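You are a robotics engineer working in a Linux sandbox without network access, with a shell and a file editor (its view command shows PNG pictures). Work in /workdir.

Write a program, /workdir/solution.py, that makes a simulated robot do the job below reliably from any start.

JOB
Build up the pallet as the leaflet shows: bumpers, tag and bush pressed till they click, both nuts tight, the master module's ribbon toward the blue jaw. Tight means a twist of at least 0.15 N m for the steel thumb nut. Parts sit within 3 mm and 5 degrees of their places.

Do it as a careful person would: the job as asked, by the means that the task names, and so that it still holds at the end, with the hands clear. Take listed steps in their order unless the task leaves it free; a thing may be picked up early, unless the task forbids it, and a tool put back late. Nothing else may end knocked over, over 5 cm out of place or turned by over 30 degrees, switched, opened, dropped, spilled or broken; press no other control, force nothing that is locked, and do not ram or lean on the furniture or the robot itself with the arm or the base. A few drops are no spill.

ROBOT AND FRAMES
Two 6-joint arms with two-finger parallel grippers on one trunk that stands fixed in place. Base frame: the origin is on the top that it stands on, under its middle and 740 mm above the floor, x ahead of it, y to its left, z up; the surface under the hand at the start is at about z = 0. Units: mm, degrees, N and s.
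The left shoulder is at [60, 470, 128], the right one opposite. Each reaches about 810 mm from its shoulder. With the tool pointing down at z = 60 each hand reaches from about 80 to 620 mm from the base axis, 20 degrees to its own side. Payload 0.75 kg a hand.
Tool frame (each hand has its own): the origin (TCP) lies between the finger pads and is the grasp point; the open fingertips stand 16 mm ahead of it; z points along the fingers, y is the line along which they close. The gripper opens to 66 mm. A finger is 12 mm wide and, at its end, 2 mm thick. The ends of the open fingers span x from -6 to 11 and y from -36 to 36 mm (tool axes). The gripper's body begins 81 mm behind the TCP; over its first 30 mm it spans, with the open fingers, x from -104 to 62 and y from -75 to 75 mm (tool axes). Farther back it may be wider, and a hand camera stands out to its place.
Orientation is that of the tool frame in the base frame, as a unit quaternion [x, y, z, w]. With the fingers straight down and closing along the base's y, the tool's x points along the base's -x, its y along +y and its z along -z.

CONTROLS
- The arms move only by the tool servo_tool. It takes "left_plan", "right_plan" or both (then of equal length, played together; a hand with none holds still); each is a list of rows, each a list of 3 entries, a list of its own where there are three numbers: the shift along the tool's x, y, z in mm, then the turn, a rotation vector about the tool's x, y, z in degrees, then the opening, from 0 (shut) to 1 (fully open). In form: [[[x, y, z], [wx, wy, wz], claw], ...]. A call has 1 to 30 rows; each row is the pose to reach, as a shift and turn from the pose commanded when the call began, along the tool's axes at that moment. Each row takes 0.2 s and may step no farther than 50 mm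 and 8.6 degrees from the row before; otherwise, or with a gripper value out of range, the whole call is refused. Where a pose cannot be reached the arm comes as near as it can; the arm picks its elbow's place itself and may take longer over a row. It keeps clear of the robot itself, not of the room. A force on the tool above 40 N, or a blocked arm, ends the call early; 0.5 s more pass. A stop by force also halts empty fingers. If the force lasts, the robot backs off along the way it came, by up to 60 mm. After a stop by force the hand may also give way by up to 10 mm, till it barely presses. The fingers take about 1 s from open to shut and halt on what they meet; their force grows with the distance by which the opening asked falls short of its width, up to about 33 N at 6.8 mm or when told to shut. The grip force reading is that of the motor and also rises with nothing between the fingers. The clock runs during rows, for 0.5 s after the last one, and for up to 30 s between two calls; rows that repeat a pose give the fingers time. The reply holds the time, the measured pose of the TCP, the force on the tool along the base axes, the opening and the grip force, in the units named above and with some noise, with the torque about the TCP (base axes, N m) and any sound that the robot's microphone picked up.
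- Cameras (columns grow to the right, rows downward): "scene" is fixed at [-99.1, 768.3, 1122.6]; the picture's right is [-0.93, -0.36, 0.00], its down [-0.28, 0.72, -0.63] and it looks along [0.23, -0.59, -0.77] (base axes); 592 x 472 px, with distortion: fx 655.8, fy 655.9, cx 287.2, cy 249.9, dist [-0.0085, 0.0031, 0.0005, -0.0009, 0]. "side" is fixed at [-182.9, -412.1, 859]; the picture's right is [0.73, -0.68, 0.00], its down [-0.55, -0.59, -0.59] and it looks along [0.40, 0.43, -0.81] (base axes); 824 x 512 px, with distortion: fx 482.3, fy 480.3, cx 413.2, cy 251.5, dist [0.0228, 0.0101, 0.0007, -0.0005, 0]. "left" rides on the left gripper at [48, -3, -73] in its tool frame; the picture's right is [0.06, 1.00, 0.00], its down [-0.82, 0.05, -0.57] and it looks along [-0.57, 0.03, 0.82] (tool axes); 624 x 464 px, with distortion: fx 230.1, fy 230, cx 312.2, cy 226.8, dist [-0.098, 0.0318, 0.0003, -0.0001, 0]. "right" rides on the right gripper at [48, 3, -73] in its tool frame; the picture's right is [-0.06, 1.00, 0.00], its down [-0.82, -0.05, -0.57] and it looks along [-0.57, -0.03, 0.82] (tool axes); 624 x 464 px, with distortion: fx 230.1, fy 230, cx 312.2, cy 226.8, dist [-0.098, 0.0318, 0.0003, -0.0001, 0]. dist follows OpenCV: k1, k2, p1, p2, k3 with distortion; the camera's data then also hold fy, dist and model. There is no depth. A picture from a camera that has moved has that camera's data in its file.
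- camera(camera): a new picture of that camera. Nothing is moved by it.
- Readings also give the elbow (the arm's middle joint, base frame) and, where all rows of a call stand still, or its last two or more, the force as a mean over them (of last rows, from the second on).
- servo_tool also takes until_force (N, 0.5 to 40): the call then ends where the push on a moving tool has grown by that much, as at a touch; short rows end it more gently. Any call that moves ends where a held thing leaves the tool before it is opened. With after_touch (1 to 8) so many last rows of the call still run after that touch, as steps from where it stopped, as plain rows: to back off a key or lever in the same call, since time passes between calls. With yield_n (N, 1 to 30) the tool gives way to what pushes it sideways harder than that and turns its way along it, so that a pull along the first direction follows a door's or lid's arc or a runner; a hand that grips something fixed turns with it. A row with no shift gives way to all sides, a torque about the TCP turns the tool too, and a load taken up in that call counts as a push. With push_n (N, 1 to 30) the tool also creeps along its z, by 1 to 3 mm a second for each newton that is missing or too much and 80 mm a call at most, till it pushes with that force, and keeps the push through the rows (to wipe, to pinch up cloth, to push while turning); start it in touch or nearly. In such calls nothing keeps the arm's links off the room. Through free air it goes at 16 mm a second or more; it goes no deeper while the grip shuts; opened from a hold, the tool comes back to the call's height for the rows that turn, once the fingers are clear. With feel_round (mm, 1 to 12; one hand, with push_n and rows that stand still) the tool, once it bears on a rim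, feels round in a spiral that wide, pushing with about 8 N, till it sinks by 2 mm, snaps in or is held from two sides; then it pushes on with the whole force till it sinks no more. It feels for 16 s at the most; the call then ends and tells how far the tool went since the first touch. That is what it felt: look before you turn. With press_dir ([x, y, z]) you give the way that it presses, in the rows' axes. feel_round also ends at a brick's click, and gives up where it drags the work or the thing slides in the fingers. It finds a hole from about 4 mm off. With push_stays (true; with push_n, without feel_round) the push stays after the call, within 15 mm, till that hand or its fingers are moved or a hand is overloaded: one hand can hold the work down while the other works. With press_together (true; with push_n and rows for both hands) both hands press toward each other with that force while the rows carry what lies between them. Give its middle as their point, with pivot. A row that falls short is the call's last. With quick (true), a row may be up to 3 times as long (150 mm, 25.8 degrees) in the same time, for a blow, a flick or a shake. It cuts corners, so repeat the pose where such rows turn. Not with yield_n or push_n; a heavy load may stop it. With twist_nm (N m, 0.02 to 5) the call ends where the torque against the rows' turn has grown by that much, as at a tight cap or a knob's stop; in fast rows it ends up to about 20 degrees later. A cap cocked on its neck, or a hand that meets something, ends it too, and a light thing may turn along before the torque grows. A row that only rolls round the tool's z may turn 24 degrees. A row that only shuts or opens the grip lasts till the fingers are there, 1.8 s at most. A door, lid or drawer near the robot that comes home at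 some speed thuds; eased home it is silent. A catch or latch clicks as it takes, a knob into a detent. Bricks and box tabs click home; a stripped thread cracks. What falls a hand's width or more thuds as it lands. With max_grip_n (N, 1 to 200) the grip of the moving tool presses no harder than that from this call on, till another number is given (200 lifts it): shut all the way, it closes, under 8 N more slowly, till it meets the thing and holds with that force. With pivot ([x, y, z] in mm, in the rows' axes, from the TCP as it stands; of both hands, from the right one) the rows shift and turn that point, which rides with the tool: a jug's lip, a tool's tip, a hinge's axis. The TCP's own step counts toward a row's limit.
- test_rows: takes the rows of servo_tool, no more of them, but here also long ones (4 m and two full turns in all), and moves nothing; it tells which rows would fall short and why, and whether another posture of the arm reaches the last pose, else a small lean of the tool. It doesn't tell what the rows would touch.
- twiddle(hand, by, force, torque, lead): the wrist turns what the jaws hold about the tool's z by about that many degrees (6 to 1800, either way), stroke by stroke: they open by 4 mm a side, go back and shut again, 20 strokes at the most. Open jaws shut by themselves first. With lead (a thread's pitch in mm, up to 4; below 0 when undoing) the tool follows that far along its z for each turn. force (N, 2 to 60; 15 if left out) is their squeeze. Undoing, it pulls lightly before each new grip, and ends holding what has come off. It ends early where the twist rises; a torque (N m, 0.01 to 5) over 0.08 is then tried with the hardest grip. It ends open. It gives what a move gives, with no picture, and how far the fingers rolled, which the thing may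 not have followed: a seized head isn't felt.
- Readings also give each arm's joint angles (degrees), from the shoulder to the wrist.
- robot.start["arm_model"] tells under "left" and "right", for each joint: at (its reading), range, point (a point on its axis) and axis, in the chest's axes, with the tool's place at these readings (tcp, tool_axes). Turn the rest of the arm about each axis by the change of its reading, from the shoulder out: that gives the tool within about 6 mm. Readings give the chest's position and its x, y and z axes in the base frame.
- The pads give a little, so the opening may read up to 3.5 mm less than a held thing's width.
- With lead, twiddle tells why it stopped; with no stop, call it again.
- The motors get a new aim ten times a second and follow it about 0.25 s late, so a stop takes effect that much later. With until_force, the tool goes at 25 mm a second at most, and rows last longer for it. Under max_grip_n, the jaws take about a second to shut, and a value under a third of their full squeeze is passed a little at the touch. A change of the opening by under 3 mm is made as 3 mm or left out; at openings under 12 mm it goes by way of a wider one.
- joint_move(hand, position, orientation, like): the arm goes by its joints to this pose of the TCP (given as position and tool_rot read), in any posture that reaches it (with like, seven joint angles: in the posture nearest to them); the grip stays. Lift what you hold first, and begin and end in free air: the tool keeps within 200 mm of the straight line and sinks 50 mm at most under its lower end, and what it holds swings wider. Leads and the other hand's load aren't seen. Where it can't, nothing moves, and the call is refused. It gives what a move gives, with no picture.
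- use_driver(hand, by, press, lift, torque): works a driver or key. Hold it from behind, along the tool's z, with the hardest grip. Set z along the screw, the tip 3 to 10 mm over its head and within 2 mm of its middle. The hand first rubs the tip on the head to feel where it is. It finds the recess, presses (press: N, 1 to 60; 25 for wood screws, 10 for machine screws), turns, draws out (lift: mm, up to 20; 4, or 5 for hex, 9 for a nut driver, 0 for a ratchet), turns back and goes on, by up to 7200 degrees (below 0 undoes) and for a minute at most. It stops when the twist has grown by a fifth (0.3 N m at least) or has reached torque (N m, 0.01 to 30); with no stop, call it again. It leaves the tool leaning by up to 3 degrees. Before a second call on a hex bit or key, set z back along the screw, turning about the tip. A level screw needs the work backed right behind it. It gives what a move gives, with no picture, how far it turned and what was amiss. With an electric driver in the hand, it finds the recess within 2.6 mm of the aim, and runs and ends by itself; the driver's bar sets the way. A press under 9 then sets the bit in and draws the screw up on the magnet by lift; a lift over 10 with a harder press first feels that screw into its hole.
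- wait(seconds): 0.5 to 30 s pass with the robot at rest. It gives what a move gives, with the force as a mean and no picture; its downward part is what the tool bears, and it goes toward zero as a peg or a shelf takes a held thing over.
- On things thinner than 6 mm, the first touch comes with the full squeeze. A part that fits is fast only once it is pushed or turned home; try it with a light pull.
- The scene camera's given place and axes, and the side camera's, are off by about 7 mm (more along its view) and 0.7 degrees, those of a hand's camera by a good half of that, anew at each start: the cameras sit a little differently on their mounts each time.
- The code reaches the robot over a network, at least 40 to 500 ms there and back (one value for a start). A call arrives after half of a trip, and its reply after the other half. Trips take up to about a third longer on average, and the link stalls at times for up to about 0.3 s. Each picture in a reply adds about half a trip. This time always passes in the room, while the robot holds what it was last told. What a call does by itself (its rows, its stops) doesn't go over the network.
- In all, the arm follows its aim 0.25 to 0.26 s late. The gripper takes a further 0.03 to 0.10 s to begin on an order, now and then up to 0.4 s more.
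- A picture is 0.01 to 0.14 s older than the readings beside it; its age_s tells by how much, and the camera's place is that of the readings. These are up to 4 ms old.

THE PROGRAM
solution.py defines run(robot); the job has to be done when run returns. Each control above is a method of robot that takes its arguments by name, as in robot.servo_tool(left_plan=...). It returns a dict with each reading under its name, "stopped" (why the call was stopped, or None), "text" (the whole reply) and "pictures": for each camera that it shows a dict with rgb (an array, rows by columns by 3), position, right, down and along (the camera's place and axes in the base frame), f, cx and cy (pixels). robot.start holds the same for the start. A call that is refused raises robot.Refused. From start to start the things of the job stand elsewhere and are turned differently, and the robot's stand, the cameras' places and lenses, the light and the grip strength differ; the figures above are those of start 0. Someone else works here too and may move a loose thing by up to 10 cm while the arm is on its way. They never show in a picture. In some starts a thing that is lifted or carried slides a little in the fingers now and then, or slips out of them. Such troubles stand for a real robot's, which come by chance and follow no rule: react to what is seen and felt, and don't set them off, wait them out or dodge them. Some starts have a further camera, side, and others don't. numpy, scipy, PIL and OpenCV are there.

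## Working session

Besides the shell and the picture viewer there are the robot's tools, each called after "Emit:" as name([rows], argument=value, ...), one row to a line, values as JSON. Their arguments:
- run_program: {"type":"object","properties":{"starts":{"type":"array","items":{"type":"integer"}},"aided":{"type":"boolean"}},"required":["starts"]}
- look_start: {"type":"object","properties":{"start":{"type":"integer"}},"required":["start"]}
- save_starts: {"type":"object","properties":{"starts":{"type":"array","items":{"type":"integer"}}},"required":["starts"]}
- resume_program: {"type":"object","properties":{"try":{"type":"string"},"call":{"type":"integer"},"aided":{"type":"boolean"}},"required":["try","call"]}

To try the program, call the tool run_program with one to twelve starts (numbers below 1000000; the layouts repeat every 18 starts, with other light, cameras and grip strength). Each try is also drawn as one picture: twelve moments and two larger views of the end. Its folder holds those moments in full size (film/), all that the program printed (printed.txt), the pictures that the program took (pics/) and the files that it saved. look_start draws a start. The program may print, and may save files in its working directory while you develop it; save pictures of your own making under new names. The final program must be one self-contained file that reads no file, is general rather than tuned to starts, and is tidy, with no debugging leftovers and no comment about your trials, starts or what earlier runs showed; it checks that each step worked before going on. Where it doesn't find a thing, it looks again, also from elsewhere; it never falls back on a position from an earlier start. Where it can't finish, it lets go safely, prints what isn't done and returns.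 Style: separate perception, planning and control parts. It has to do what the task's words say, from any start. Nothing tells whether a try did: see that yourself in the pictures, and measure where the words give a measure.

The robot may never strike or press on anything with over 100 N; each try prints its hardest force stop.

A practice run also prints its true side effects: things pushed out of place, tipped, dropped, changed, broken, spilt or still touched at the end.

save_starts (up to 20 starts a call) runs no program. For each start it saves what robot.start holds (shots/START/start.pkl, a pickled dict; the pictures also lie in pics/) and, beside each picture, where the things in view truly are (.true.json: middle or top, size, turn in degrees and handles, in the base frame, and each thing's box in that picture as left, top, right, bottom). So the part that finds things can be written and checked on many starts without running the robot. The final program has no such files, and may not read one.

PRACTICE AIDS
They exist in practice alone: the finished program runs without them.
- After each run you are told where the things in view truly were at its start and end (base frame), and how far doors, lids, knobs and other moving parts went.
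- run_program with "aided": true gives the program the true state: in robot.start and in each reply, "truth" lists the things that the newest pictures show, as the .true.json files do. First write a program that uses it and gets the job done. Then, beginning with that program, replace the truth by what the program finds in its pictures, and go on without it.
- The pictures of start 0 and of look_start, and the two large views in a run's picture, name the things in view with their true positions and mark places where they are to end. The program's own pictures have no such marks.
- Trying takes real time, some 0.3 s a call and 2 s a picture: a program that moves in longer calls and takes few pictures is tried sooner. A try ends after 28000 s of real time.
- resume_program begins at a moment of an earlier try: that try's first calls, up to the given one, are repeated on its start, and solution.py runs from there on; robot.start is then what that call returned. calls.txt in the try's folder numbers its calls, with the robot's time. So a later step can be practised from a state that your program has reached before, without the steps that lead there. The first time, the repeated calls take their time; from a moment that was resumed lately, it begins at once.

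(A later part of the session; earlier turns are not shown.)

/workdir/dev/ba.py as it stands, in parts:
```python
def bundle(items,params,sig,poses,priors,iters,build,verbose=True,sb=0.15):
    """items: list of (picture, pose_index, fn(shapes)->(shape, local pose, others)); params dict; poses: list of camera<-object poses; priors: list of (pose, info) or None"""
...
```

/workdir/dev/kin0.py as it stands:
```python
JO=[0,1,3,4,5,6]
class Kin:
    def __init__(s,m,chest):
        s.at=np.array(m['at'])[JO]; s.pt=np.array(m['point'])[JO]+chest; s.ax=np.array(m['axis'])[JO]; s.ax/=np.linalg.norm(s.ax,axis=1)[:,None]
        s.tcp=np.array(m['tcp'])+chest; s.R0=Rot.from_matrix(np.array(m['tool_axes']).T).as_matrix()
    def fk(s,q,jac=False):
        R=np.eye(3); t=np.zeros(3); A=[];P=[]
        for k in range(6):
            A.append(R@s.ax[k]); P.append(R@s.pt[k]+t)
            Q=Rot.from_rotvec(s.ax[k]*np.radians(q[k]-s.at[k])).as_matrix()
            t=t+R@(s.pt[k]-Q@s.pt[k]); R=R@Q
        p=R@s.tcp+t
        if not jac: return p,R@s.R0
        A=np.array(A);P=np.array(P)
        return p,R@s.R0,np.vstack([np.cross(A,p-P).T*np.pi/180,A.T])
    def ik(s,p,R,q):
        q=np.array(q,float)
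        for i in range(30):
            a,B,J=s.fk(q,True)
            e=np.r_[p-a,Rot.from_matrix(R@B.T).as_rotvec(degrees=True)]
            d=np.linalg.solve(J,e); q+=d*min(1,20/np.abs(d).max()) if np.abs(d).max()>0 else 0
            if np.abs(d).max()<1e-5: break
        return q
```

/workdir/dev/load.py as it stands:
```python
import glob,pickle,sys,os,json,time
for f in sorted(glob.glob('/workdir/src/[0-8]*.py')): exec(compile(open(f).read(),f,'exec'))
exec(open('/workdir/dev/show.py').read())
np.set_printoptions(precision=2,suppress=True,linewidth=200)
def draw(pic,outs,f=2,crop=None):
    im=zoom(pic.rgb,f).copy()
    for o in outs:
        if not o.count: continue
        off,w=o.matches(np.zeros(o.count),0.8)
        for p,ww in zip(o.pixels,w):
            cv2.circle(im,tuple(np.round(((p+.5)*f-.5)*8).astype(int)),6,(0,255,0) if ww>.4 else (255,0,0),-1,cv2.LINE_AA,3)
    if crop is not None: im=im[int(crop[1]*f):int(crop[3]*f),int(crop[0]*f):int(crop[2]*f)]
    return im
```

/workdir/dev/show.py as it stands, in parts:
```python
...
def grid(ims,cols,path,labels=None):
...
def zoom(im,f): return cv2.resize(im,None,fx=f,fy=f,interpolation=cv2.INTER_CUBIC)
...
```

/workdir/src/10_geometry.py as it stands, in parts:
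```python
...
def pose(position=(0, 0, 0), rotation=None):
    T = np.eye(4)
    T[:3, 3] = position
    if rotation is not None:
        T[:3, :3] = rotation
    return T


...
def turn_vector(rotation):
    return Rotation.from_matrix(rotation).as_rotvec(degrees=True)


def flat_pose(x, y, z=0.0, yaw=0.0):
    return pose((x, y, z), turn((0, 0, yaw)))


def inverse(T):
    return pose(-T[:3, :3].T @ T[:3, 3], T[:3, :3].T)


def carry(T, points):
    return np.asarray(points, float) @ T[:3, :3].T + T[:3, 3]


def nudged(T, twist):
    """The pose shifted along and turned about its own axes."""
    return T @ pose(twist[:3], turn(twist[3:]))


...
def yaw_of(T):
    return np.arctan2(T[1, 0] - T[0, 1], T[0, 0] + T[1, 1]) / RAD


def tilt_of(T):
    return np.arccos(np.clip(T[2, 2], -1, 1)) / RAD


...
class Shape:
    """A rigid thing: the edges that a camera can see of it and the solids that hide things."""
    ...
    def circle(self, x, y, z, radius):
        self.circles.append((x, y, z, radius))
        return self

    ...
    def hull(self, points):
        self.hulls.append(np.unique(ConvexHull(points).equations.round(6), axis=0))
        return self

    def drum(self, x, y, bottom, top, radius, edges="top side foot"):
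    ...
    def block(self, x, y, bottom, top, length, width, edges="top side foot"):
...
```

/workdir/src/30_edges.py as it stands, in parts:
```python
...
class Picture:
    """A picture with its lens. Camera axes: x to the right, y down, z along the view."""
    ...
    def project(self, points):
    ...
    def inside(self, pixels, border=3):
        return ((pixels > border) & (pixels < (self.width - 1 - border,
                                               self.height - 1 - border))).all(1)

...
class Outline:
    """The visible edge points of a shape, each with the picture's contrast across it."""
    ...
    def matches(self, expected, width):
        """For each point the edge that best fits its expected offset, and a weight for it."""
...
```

View /tmp/a.png

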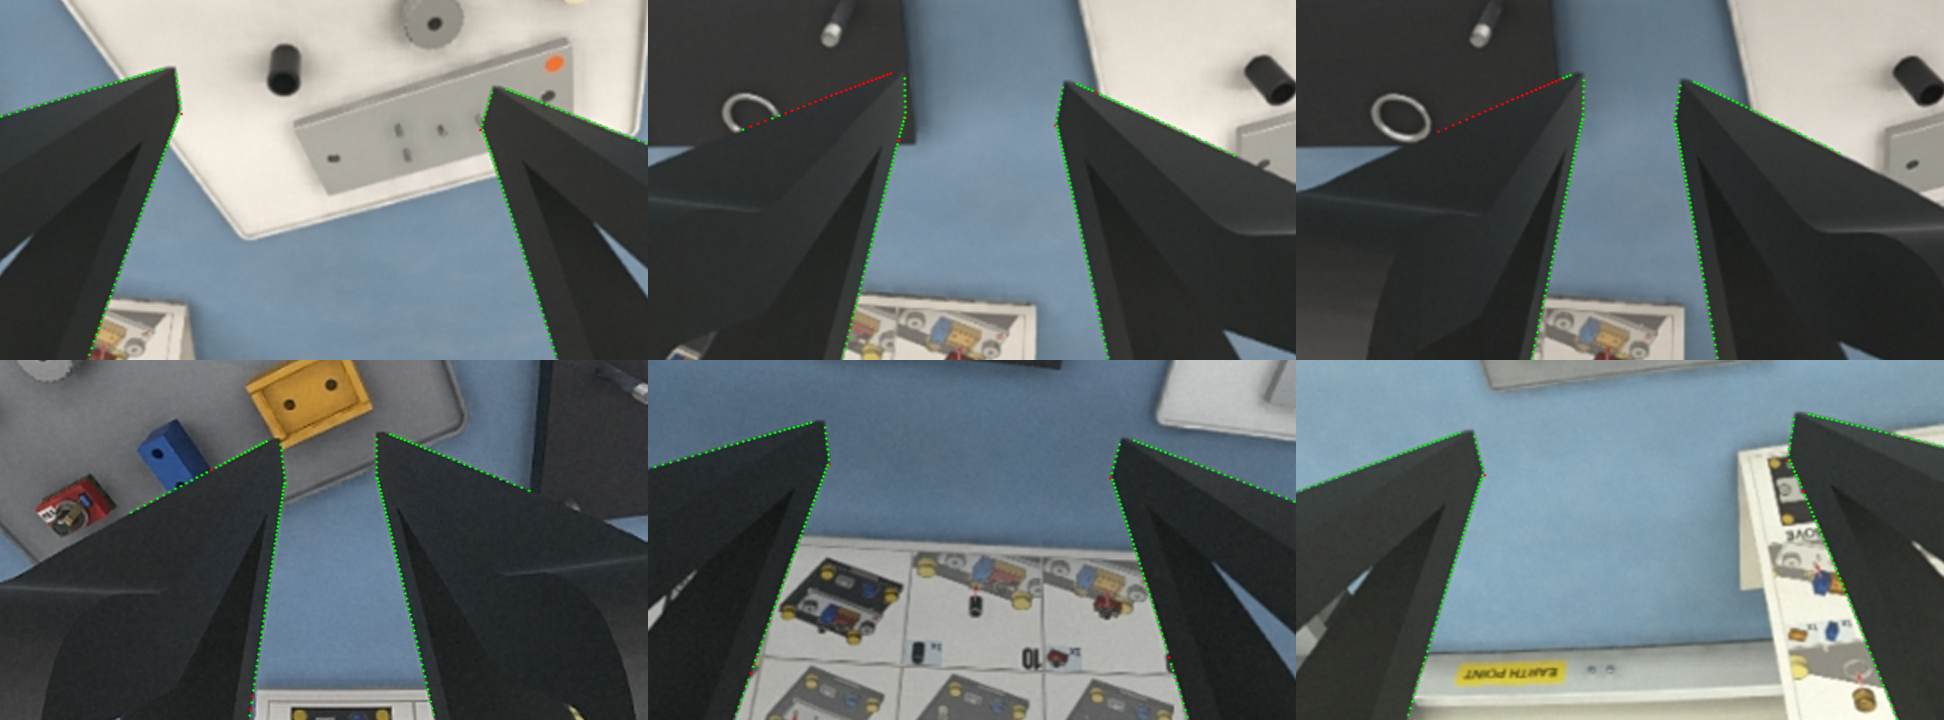

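```bash
cd /workdir; cat > dev/pallet_fit.py <<'E'
exec(open('dev/load.py').read()); exec(open('dev/ba.py').read())
mounts=pickle.load(open('dev/mounts.pkl','rb'))
mounts={k:pose((2.9,0,0))@v for k,v in mounts.items()}
def gripper(w):
    s=Shape()
    for sg in (1,-1):
        Y=lambda x,y,z:(x,sg*(w/2+y),z)
        s.hull([Y(x,y,16) for x in (8.9,-.9) for y in (0,2)]+[Y(x,y,-45) for x in (21.1,-23.3) for y in (6,28.7)])
        s.hull([Y(x,y,-31) for x in (19,-20) for y in (4.8,24)]+[Y(x,y,z) for x in (27,-35) for y in (6,42) for z in (-38,-100)])
    return s
def pallet(p):
    s=Shape().block(0,0,12-p['h'],12,160,p['W'])
    for i in (1,-1):
        for j in (1,-1):
            s.drum(i*p['px'],j*p['py'],12,p['pz']-1.5,p['pr'],''); s.circle(i*p['px'],j*p['py'],p['pz'],p['prt'])
        s.drum(i*p['sx'],p['sy'],p['sz']-7,p['sz']-1,p['sr'],'side'); s.circle(i*p['sx'],p['sy'],p['sz'],p['srt'])
    for k in ('t1','t2'): s.circle(p[k],p['ty'],p['tz'],p['tr'])
    s.circle(p['dx'],p['dy'],p['dz'],p['dr'])
    for k in 'TB':
        s.drum(p[k+'x'],p[k+'y'],12,p[k+'z'],p[k+'ro'],'top'); s.circle(p[k+'x'],p[k+'y'],p[k+'z'],p[k+'ri'])
    return s
P=dict(h=12,W=160,px=67,py=67,pz=21,pr=4,prt=2.6,sx=59,sy=0,sz=47,sr=3,srt=2.2,t1=35.4,t2=17.2,ty=-58.4,tz=21,tr=1,dx=-71,dy=-38.3,dz=12.1,dr=4.5,Tx=-26.6,Ty=-59,Tz=14.5,Tro=15.5,Tri=13.3,Bx=0,By=59,Bz=14.5,Bro=14.5,Bri=12.3)
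sig={'*':1}
def search(pic,T,others):
    S=pallet(P); rng=np.random.default_rng(0)
    for reach,sd,blur in ((30,[4,4,4,1,1,1],3),(14,[2,2,2,.7,.7,.7],2),(8,[1,1,1,.4,.4,.4],1)):
        o=Outline(pic,S,T,others,reach,5)
        c=cv2.GaussianBlur(np.minimum(o.contrast,30),(0,1),blur*2,sigmaY=0.01)
        D=rng.normal(size=(6000,6))*sd; D[0]=0
        idx=np.clip(np.round(D@o.jacobian.T/o.STEP).astype(int)+o.half,0,2*o.half)
        T=nudged(T,D[c[np.arange(o.count),idx].mean(1).argmax()])
    return T
items=[];poses=[];recs=[]
ba0=pickle.load(open('dev/ba0.pkl','rb')); log=pickle.load(open('runs/004_start0/log.pkl','rb'))
def add(st,x,T):
    pic=Picture(x['pic']); others=[(gripper(x['w']),inverse(mounts[st,x['side']]),1.0)]
    if T is None: return pic,others
    poses.append(T); items.append((pic,len(poses)-1,lambda S,T,others=others:(S,np.eye(4),others))); recs.append((st,x))
for k,(R,t) in ba0.items(): add(0,log[k],pose(t,R))
def corners(pic):
    g=pic.smooth.max(2); m=(g<100).astype(np.uint8)
    return m
for st in (0,1):
    log=pickle.load(open(f'runs/006_start{st}/log.pkl','rb'))
    for h in ('left','right'):
        E=None
        for x in log:
            if x['side']!=h or x['name'] not in ('pallet','small'): continue
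            pic,others=add(st,x,None); cam=pose(x['p'],x['R'])@mounts[st,h]
            if E is None:
                # corners of the dark square
                m=cv2.morphologyEx((pic.smooth.max(2)<105).astype(np.uint8),cv2.MORPH_CLOSE,np.ones((7,7)))
                best=None
                for dx in np.arange(220,330,12):
                  for dy in np.arange(-50,110,12):
                    for yaw in np.arange(-130,-49,8):
                        T=inverse(cam)@flat_pose(dx,dy,0,yaw)
                        g=np.stack(np.meshgrid(np.arange(-95,96,10),np.arange(-95,96,10),[12]),-1).reshape(-1,3); u=np.round(pic.project(carry(T,g))).astype(int)
                        ok=pic.inside(u)&(u[:,1]<190); ins=np.abs(g[:,:2]).max(1)<80
                        sc=((m[u[ok,1],u[ok,0]]>0)==ins[ok]).sum()-2*((m[u[ok,1],u[ok,0]]>0)!=ins[ok]).sum()
                        if best is None or sc>best[0]: best=(sc,T)
                T=search(pic,search(pic,best[1],others),others)
            else:
                T=inverse(cam)@E; T=search(pic,T,others)
            _,ps,_=bundle([(pic,0,lambda S,T:(S,np.eye(4),others))],{},sig,[T],[None],[(8,4),(6,3),(5,2),(4,1),(3,.7)],lambda p:pallet(P),verbose=False)
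            T=ps[0]
            if E is None: E=cam@T; print(st,h,E[:3,3],yaw_of(E),tilt_of(E))
            add(st,x,T)
P,poses,outs=bundle(items,P,sig,poses,[None]*len(poses),[(4,1.5),(4,1),(3,.7),(3,.5),(3,.5)],pallet)
print([round(o.matches(np.zeros(o.count),.7)[1].mean(),2) for o in outs])
pickle.dump([(st,{k:v for k,v in x.items() if k!='pic'},T) for (st,x),T in zip(recs,poses)],open('dev/palposes.pkl','wb'))
grid([draw(items[k][0],[outs[k]],2,(80,0,544,260)) for k in (1,7,8,30)],2,'/tmp/a.png')
E
time python3 dev/pallet_fit.py
```

```text
0 left [261.65   9.04   1.31] -87.8403746901983 6.206446151394378
0 right [276.01  10.52  -1.26] -85.18698337156897 2.922599643421543
1 left [259.6   96.47  -1.34] -86.46389685759132 4.652777598556752
1 right [268.08 106.11   4.49] -88.16975249193688 1.8596789351025347
rms 0.556 n 22492; rms 0.294 n 25089; rms 0.210 n 24806; rms 0.170 n 23146; rms 0.165 n 23443; 
h=12.63±0.17, W=160.00±0.03, px=66.17±0.01, py=66.18±0.01, pz=21.86±0.02, pr=4.00±1.00, prt=2.90±0.01, sx=58.21±0.01, sy=-0.12±0.02, sz=48.18±0.03, sr=2.97±0.02, srt=2.72±0.01, t1=35.07±0.01, t2=17.05±0.01, ty=-58.14±0.01, tz=21.89±0.04, tr=1.14±0.01, dx=-70.21±0.03, dy=-38.15±0.01, dz=12.92±0.04, dr=4.51±0.01, Tx=-26.07±0.01, Ty=-58.16±0.01, Tz=16.73±0.03, Tro=15.32±0.01, Tri=13.48±0.01, Bx=-0.02±0.01, By=58.07±0.02, Bz=16.10±0.03, Bro=14.46±0.02, Bri=11.59±0.02
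[np.float64(0.85), np.float64(0.86), np.float64(0.86), np.float64(0.84), np.float64(0.85), np.float64(0.85), np.float64(0.79), np.float64(0.74), np.float64(0.62), np.float64(0.57), np.float64(0.77), np.float64(0.64), np.float64(0.87), np.float64(0.86), np.float64(0.82), np.float64(0.83), np.float64(0.79), np.float64(0.91), np.float64(0.77), np.float64(0.81), np.float64(0.76), np.float64(0.83), np.float64(0.83), np.float64(0.81), np.float64(0.8), np.float64(0.83), np.float64(0.84), np.float64(0.83), np.float64(0.83), np.float64(0.9), np.float64(0.86), np.float64(0.87), np.float64(0.88), np.float64(0.9), np.float64(0.88), np.float64(0.85), np.float64(0.82), np.float64(0.82), np.float64(0.86), np.float64(0.86), np.float64(0.87), np.float64(0.86), np.float64(0.85), np.float64(0.87), np.float64(0.87), np.float64(0.86), np.float64(0.78), np.float64(0.81), np.float64(0.61), np.float64(0.76), np.float64(0.87), np.float64(0.8), np.float64(0.79), np.float64(0.78), np.float64(0.57), np.float64(0.84), np.float64(0.83), np.float64(0.85), np.float64(0.83), np.float64(0.84), np.float64(0.83), np.float64(0.84), np.float64(0.84), np.float64(0.91), np.float64(0.85), np.float64(0.66), np.float64(0.87), np.float64(0.92), np.float64(0.84), np.float64(0.83), np.float64(0.79), np.float64(0.39), np.float64(0.88), np.float64(0.87), np.float64(0.88), np.float64(0.88), np.float64(0.88), np.float64(0.87), np.float64(0.89), np.float64(0.88)]
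real	0m27.833s
user	0m31.456s
sys	0m0.813s
```

View /tmp/a.png

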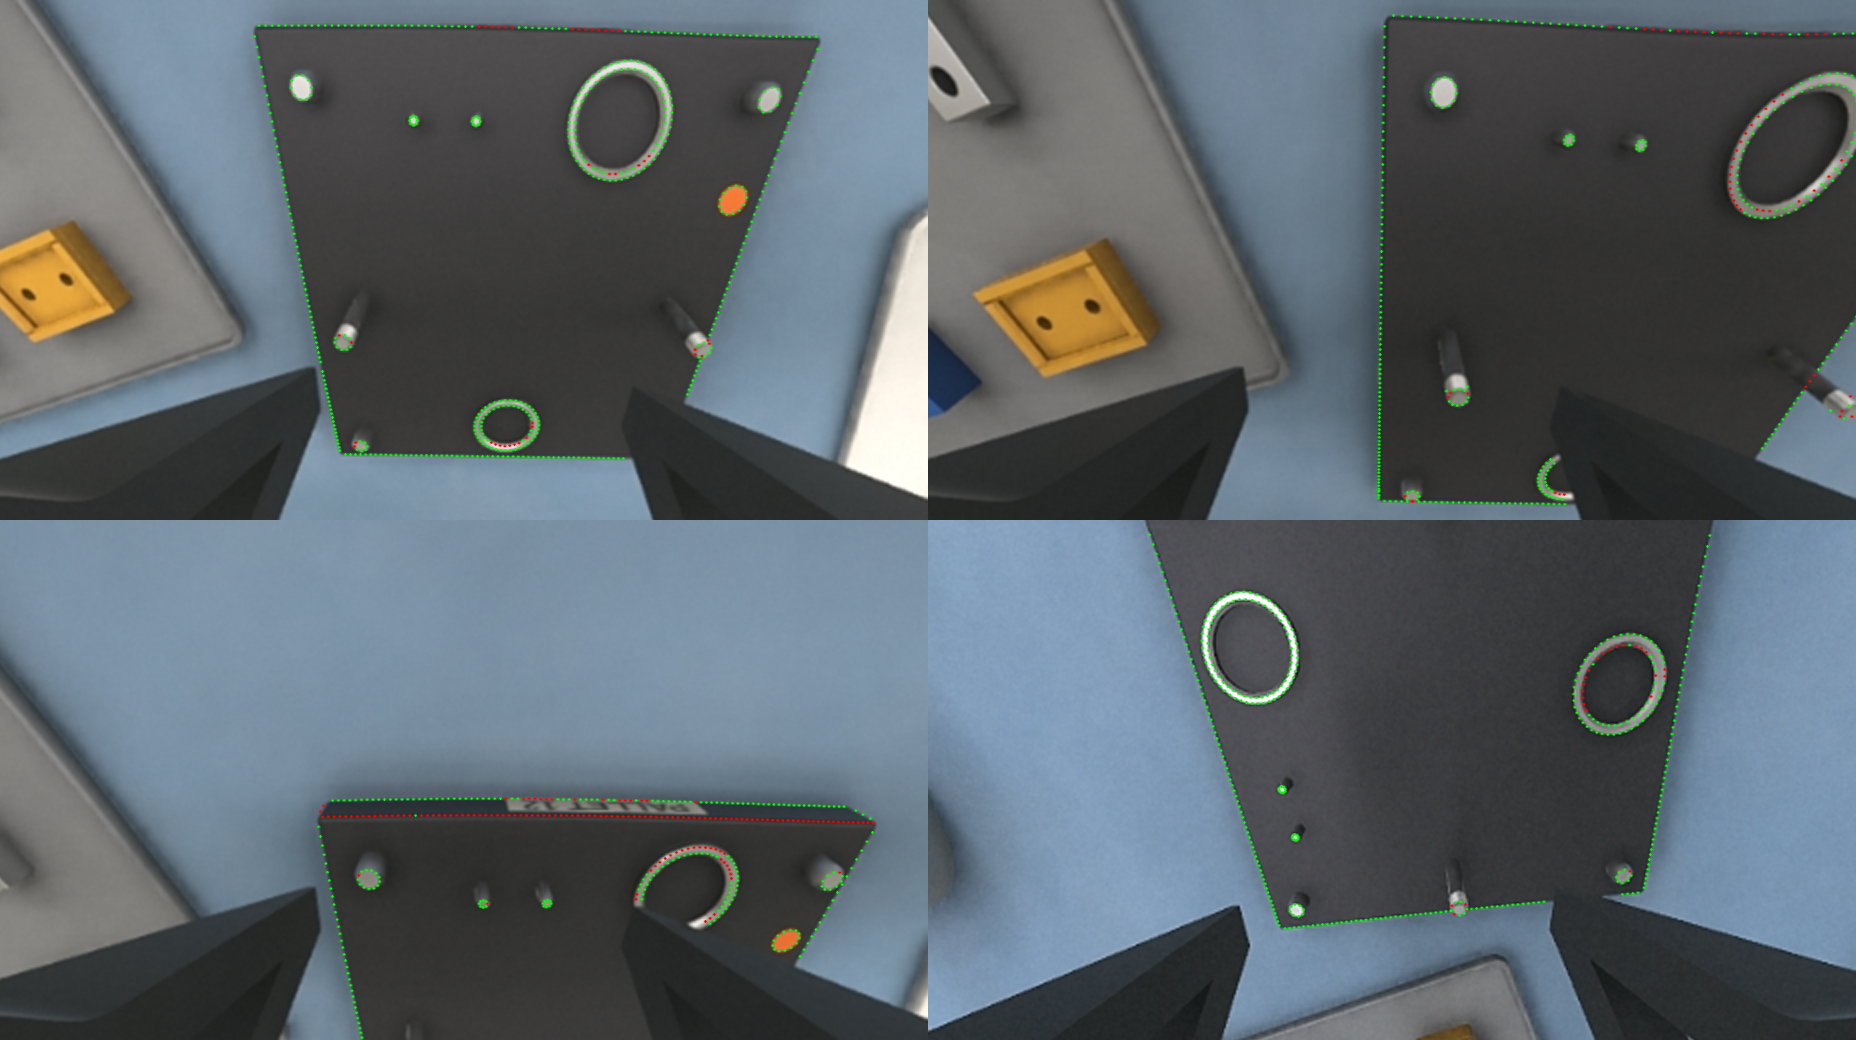

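```bash
cd /workdir; cat > dev/arm_fit.py <<'E'
exec(open('dev/load.py').read()); Rot=Rotation; exec(open('dev/kin0.py').read())
from scipy.optimize import least_squares
mounts={k:pose((2.9,0,0))@v for k,v in pickle.load(open('dev/mounts.pkl','rb')).items()}
D=pickle.load(open('dev/palposes.pkl','rb'))
D=[d for i,d in enumerate(D) if i not in (71,)]
for st in (0,1):
    s=pickle.load(open(f'shots/{st}/start.pkl','rb'))
    K={h:Kin(s['arm_model'][h],np.array([0,0,128.])) for h in ('left','right')}
    L=[]
    for a,x,T in D:
        if a!=st: continue
        T=T.copy(); T=T@pose((0,0,.8)); T[:3,3]/=1.0025
        q=K[x['side']].ik(x['p'],x['R'],x['q'][JO]); L.append((x,q,inverse(T)))
    def res(v,split=False):
        out=[]; Pal=flat_pose(v[0],v[1],0,v[2])
        for x,q,C in L:
            u=v[3:18] if x['side']=='left' else v[18:]
            k=K[x['side']]; p,R,J=k.fk(q,True)
            arm=-J[2,[1,2]]*180/np.pi/300
            dq=u[:6].copy(); dq[1]+=u[12]*(arm[0]-1.5); dq[2]+=u[13]*(arm[1]-1)
            T=pose(*k.fk(q+dq)); M=nudged(pose(),u[6:12])@mounts[st,x['side']]
            Tt=Pal@C@inverse(M)
            out.append(np.r_[Tt[:3,3]-T[:3,3],turn_vector(Tt[:3,:3]@T[:3,:3].T)])
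        if split: return out
        pri=np.tile([1/4]*6+[1/2,1/.3,1/2,1/.3,1/.3,1/.3,1/2,1/2,1],2)
        return np.r_[(np.array(out)*[2,2,2,5,5,5]).ravel(),v[3:]*pri]
    r=least_squares(res,np.r_[265,0,-88,np.zeros(30)],loss='soft_l1')
    print(st,r.x[:3],'\n L',r.x[3:18],'\n R',r.x[18:])
    if st==0:
      for (x,q,C),e in zip(L,res(r.x,True)): print(x['side'][0],x['name'][:7],e,q.round(0))
    E=np.array(res(r.x,True)); print(E.std(0))
E
python3 dev/arm_fit.py
```

```text
0 [275.3   -0.23 -90.94] 
 L [ 2.8   0.74 -0.51 -5.97 -1.88 -0.32 -0.53  0.08  0.79  0.17 -0.08  0.   -0.09  0.1  -0.  ] 
 R [-1.63  0.23 -0.22  2.29  2.15  3.94 -0.58  0.14  0.19 -0.07 -0.02  0.02 -0.21  0.22  0.  ]
l pallet [-0.62  0.02  0.24  0.02 -0.09  0.01] [67. 34. 54. -0. 92. 67.]
l pallet [-0.11  0.1   0.09 -0.07  0.02 -0.02] [67. 34. 61. -0. 84. 67.]
l pallet [-0.5   0.06  0.13 -0.08 -0.01 -0.01] [67. 34. 61. -0. 84. 22.]
l pallet [0.11 0.14 0.02 0.01 0.09 0.06] [ 67.  34.  62.  -0.  84. -23.]
l pallet [-0.03 -0.14 -0.    0.04 -0.1   0.07] [ 67.  34.  62.  -0.  84. -68.]
l pallet [-0.05 -0.03 -0.14  0.04  0.06  0.04] [ 67.  34.  61.  -0.  84. 112.]
l palletn [ 0.12 -0.35  0.44  0.06  0.03  0.07] [61. 42. 53.  0. 86. 61.]
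l palletn [ 0.45 -0.07 -0.02  0.06  0.01  0.02] [69. 51. 35.  0. 94. 69.]
l palletn [ 0.19 -0.08 -0.46  0.07  0.08  0.09] [74. 38. 63.  0. 80. 73.]
l palletn [ 0.28  0.23 -0.15  0.09  0.01  0.02] [72. 26. 83.  0. 73. 72.]
l palletn [ 0.09  0.19  0.26 -0.06 -0.1  -0.01] [64. 26. 83.  0. 73. 64.]
l palletn [ 0.11 -0.06  0.13 -0.06  0.13  0.05] [57. 29. 76.  0. 75. 57.]
l pallet [-0.4  -0.11  0.44 -0.05  0.07 -0.07] [66. 39. 49. -0. 92. 67.]
l pallet [-0.2   0.03 -0.07  0.02 -0.05 -0.1 ] [ 68.  39.  52.  -0.  90. -21.]
l pallet [-0.36 -0.29 -0.23 -0.07 -0.16 -0.12] [ 68.  39.  53.  -0.  90. 158.]
l pallet [-0.12  0.52 -0.12  0.02  0.07 -0.08] [ 68.  60.  13.  -4. 119.  81.]
l pallet [-0.01  0.42 -0.24 -0.03 -0.07  0.01] [66. 27. 78.  1. 59. 80.]
l pallet [-0.06  0.14  0.27 -0.15 -0.05 -0.08] [62. 39. 53. 13. 89. 75.]
l pallet [-0.14  0.15 -0.5   0.13 -0.    0.03] [ 73.  37.  61. -16.  81.  89.]
l pallet [ 0.01  0.03  0.18 -0.07 -0.02  0.02] [63. 29. 77. -1. 72. 77.]
l pallet [ 0.19 -0.15  0.2  -0.04 -0.06 -0.03] [65. 56. 24. -1. 97. 78.]
l small [ 0.07 -0.12  0.16  0.05 -0.    0.01] [67. 38. 61. -1. 80. 81.]
l small [ 0.2  -0.03 -0.18  0.04  0.01  0.08] [67. 38. 61. -1. 80. 81.]
l small [ 0.23 -0.13 -0.08 -0.02 -0.   -0.02] [67. 38. 61. -1. 80. 81.]
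l small [ 0.01  0.02 -0.03  0.01 -0.03  0.06] [67. 37. 63. -1. 79. 81.]
l small [ 0.21 -0.22 -0.06 -0.06  0.01  0.11] [67. 37. 59. -1. 81. 81.]
l small [-0.15 -0.11 -0.15  0.09 -0.1  -0.05] [67. 37. 58. -1. 84. 81.]
l small [ 0.08 -0.3  -0.15  0.06 -0.05 -0.03] [67. 37. 60. -1. 80. 81.]
l small [ 0.07  0.26 -0.07  0.   -0.04 -0.05] [67. 37. 60. -1. 80. 81.]
r pallet [ 0.05  0.06  0.24 -0.06 -0.03  0.02] [64. 29. 67. -0. 84. 65.]
r pallet [ 0.09 -0.19  0.05 -0.04 -0.02  0.01] [ 66.  29.  69.  -0.  83. 156.]
r pallet [-0.04 -0.11  0.01  0.08 -0.02 -0.05] [ 67.  29.  69.  -0.  83. -23.]
r pallet [ 0.04  0.04 -0.12  0.03  0.02  0.08] [62. 23. 85.  8. 61. 58.]
r pallet [-0.07 -0.01  0.32  0.03 -0.02 -0.13] [ 67.  42.  50.  -6. 102.  66.]
r pallet [ 0.07 -0.03 -0.27  0.03  0.15 -0.01] [60. 38. 60. 12. 92. 59.]
r pallet [-0.08 -0.22 -0.08 -0.01 -0.08  0.01] [ 70.  28.  76. -15.  73.  74.]
r pallet [ 0.15  0.08 -0.13 -0.06 -0.04  0.03] [64. 46. 46. -0. 88. 64.]
r pallet [ 0.14 -0.15 -0.55  0.17  0.15  0.03] [59. 27. 82. -0. 73. 59.]
r small [-0.1   0.14  0.21 -0.02 -0.06 -0.02] [64. 30. 73. -0. 77. 64.]
r small [-0.05 -0.07 -0.1  -0.02 -0.05 -0.02] [64. 31. 72. -0. 77. 64.]
r small [-0.2   0.12  0.21 -0.02 -0.   -0.03] [65. 31. 72. -0. 77. 65.]
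r small [ 0.08  0.32  0.1   0.01  0.03 -0.  ] [65. 32. 70. -1. 78. 65.]
r small [-0.03 -0.04 -0.13  0.06 -0.01  0.03] [64. 32. 73. -0. 77. 64.]
r small [ 0.02 -0.01 -0.05  0.    0.02  0.04] [64. 31. 68. -0. 82. 64.]
r small [-0.06  0.02  0.01 -0.04  0.03 -0.03] [64. 32. 71. -0. 78. 64.]
r small [-0.01  0.08  0.11 -0.02 -0.01 -0.01] [64. 32. 72. -0. 77. 64.]
[0.19 0.18 0.22 0.06 0.06 0.05]
1 [274.23 101.56 -90.19] 
 L [ 1.67  0.29 -0.07 -4.5  -0.1  -1.41 -0.44  0.02 -0.12  0.12 -0.03  0.01  0.14  0.38 -0.  ] 
 R [ 0.42  0.15 -1.07 -1.66  1.11  2.2  -0.56  0.03 -0.49 -0.02 -0.07  0.01  2.7   1.08  0.  ]
[0.18 0.35 0.32 0.1  0.08 0.05]
```

```bash
cd /workdir; python3 - <<'E'
exec(open('dev/load.py').read())
log=pickle.load(open('runs/004_start0/log.pkl','rb'))
def c(k,x,y,r=45): 
    x=int((x-654*((k-(13 if k<21 else 21))%3))/1.9+140); y=int((y-456*((k-(13 if k<21 else 21))//3))/1.9)
    y=max(y,r); return zoom(log[k]['pic']['rgb'][y-r:y+r,x-r:x+r],4.4)
grid([c(22,985,315),c(23,1630,310),c(24,335,770),c(26,1665,790),c(24,75,655),c(19,330,1235),c(27,140,1020),c(19,550,1160),c(14,740,70),c(16,545,590)],5,'/tmp/a.png')
E
```

```text
(no output)
```

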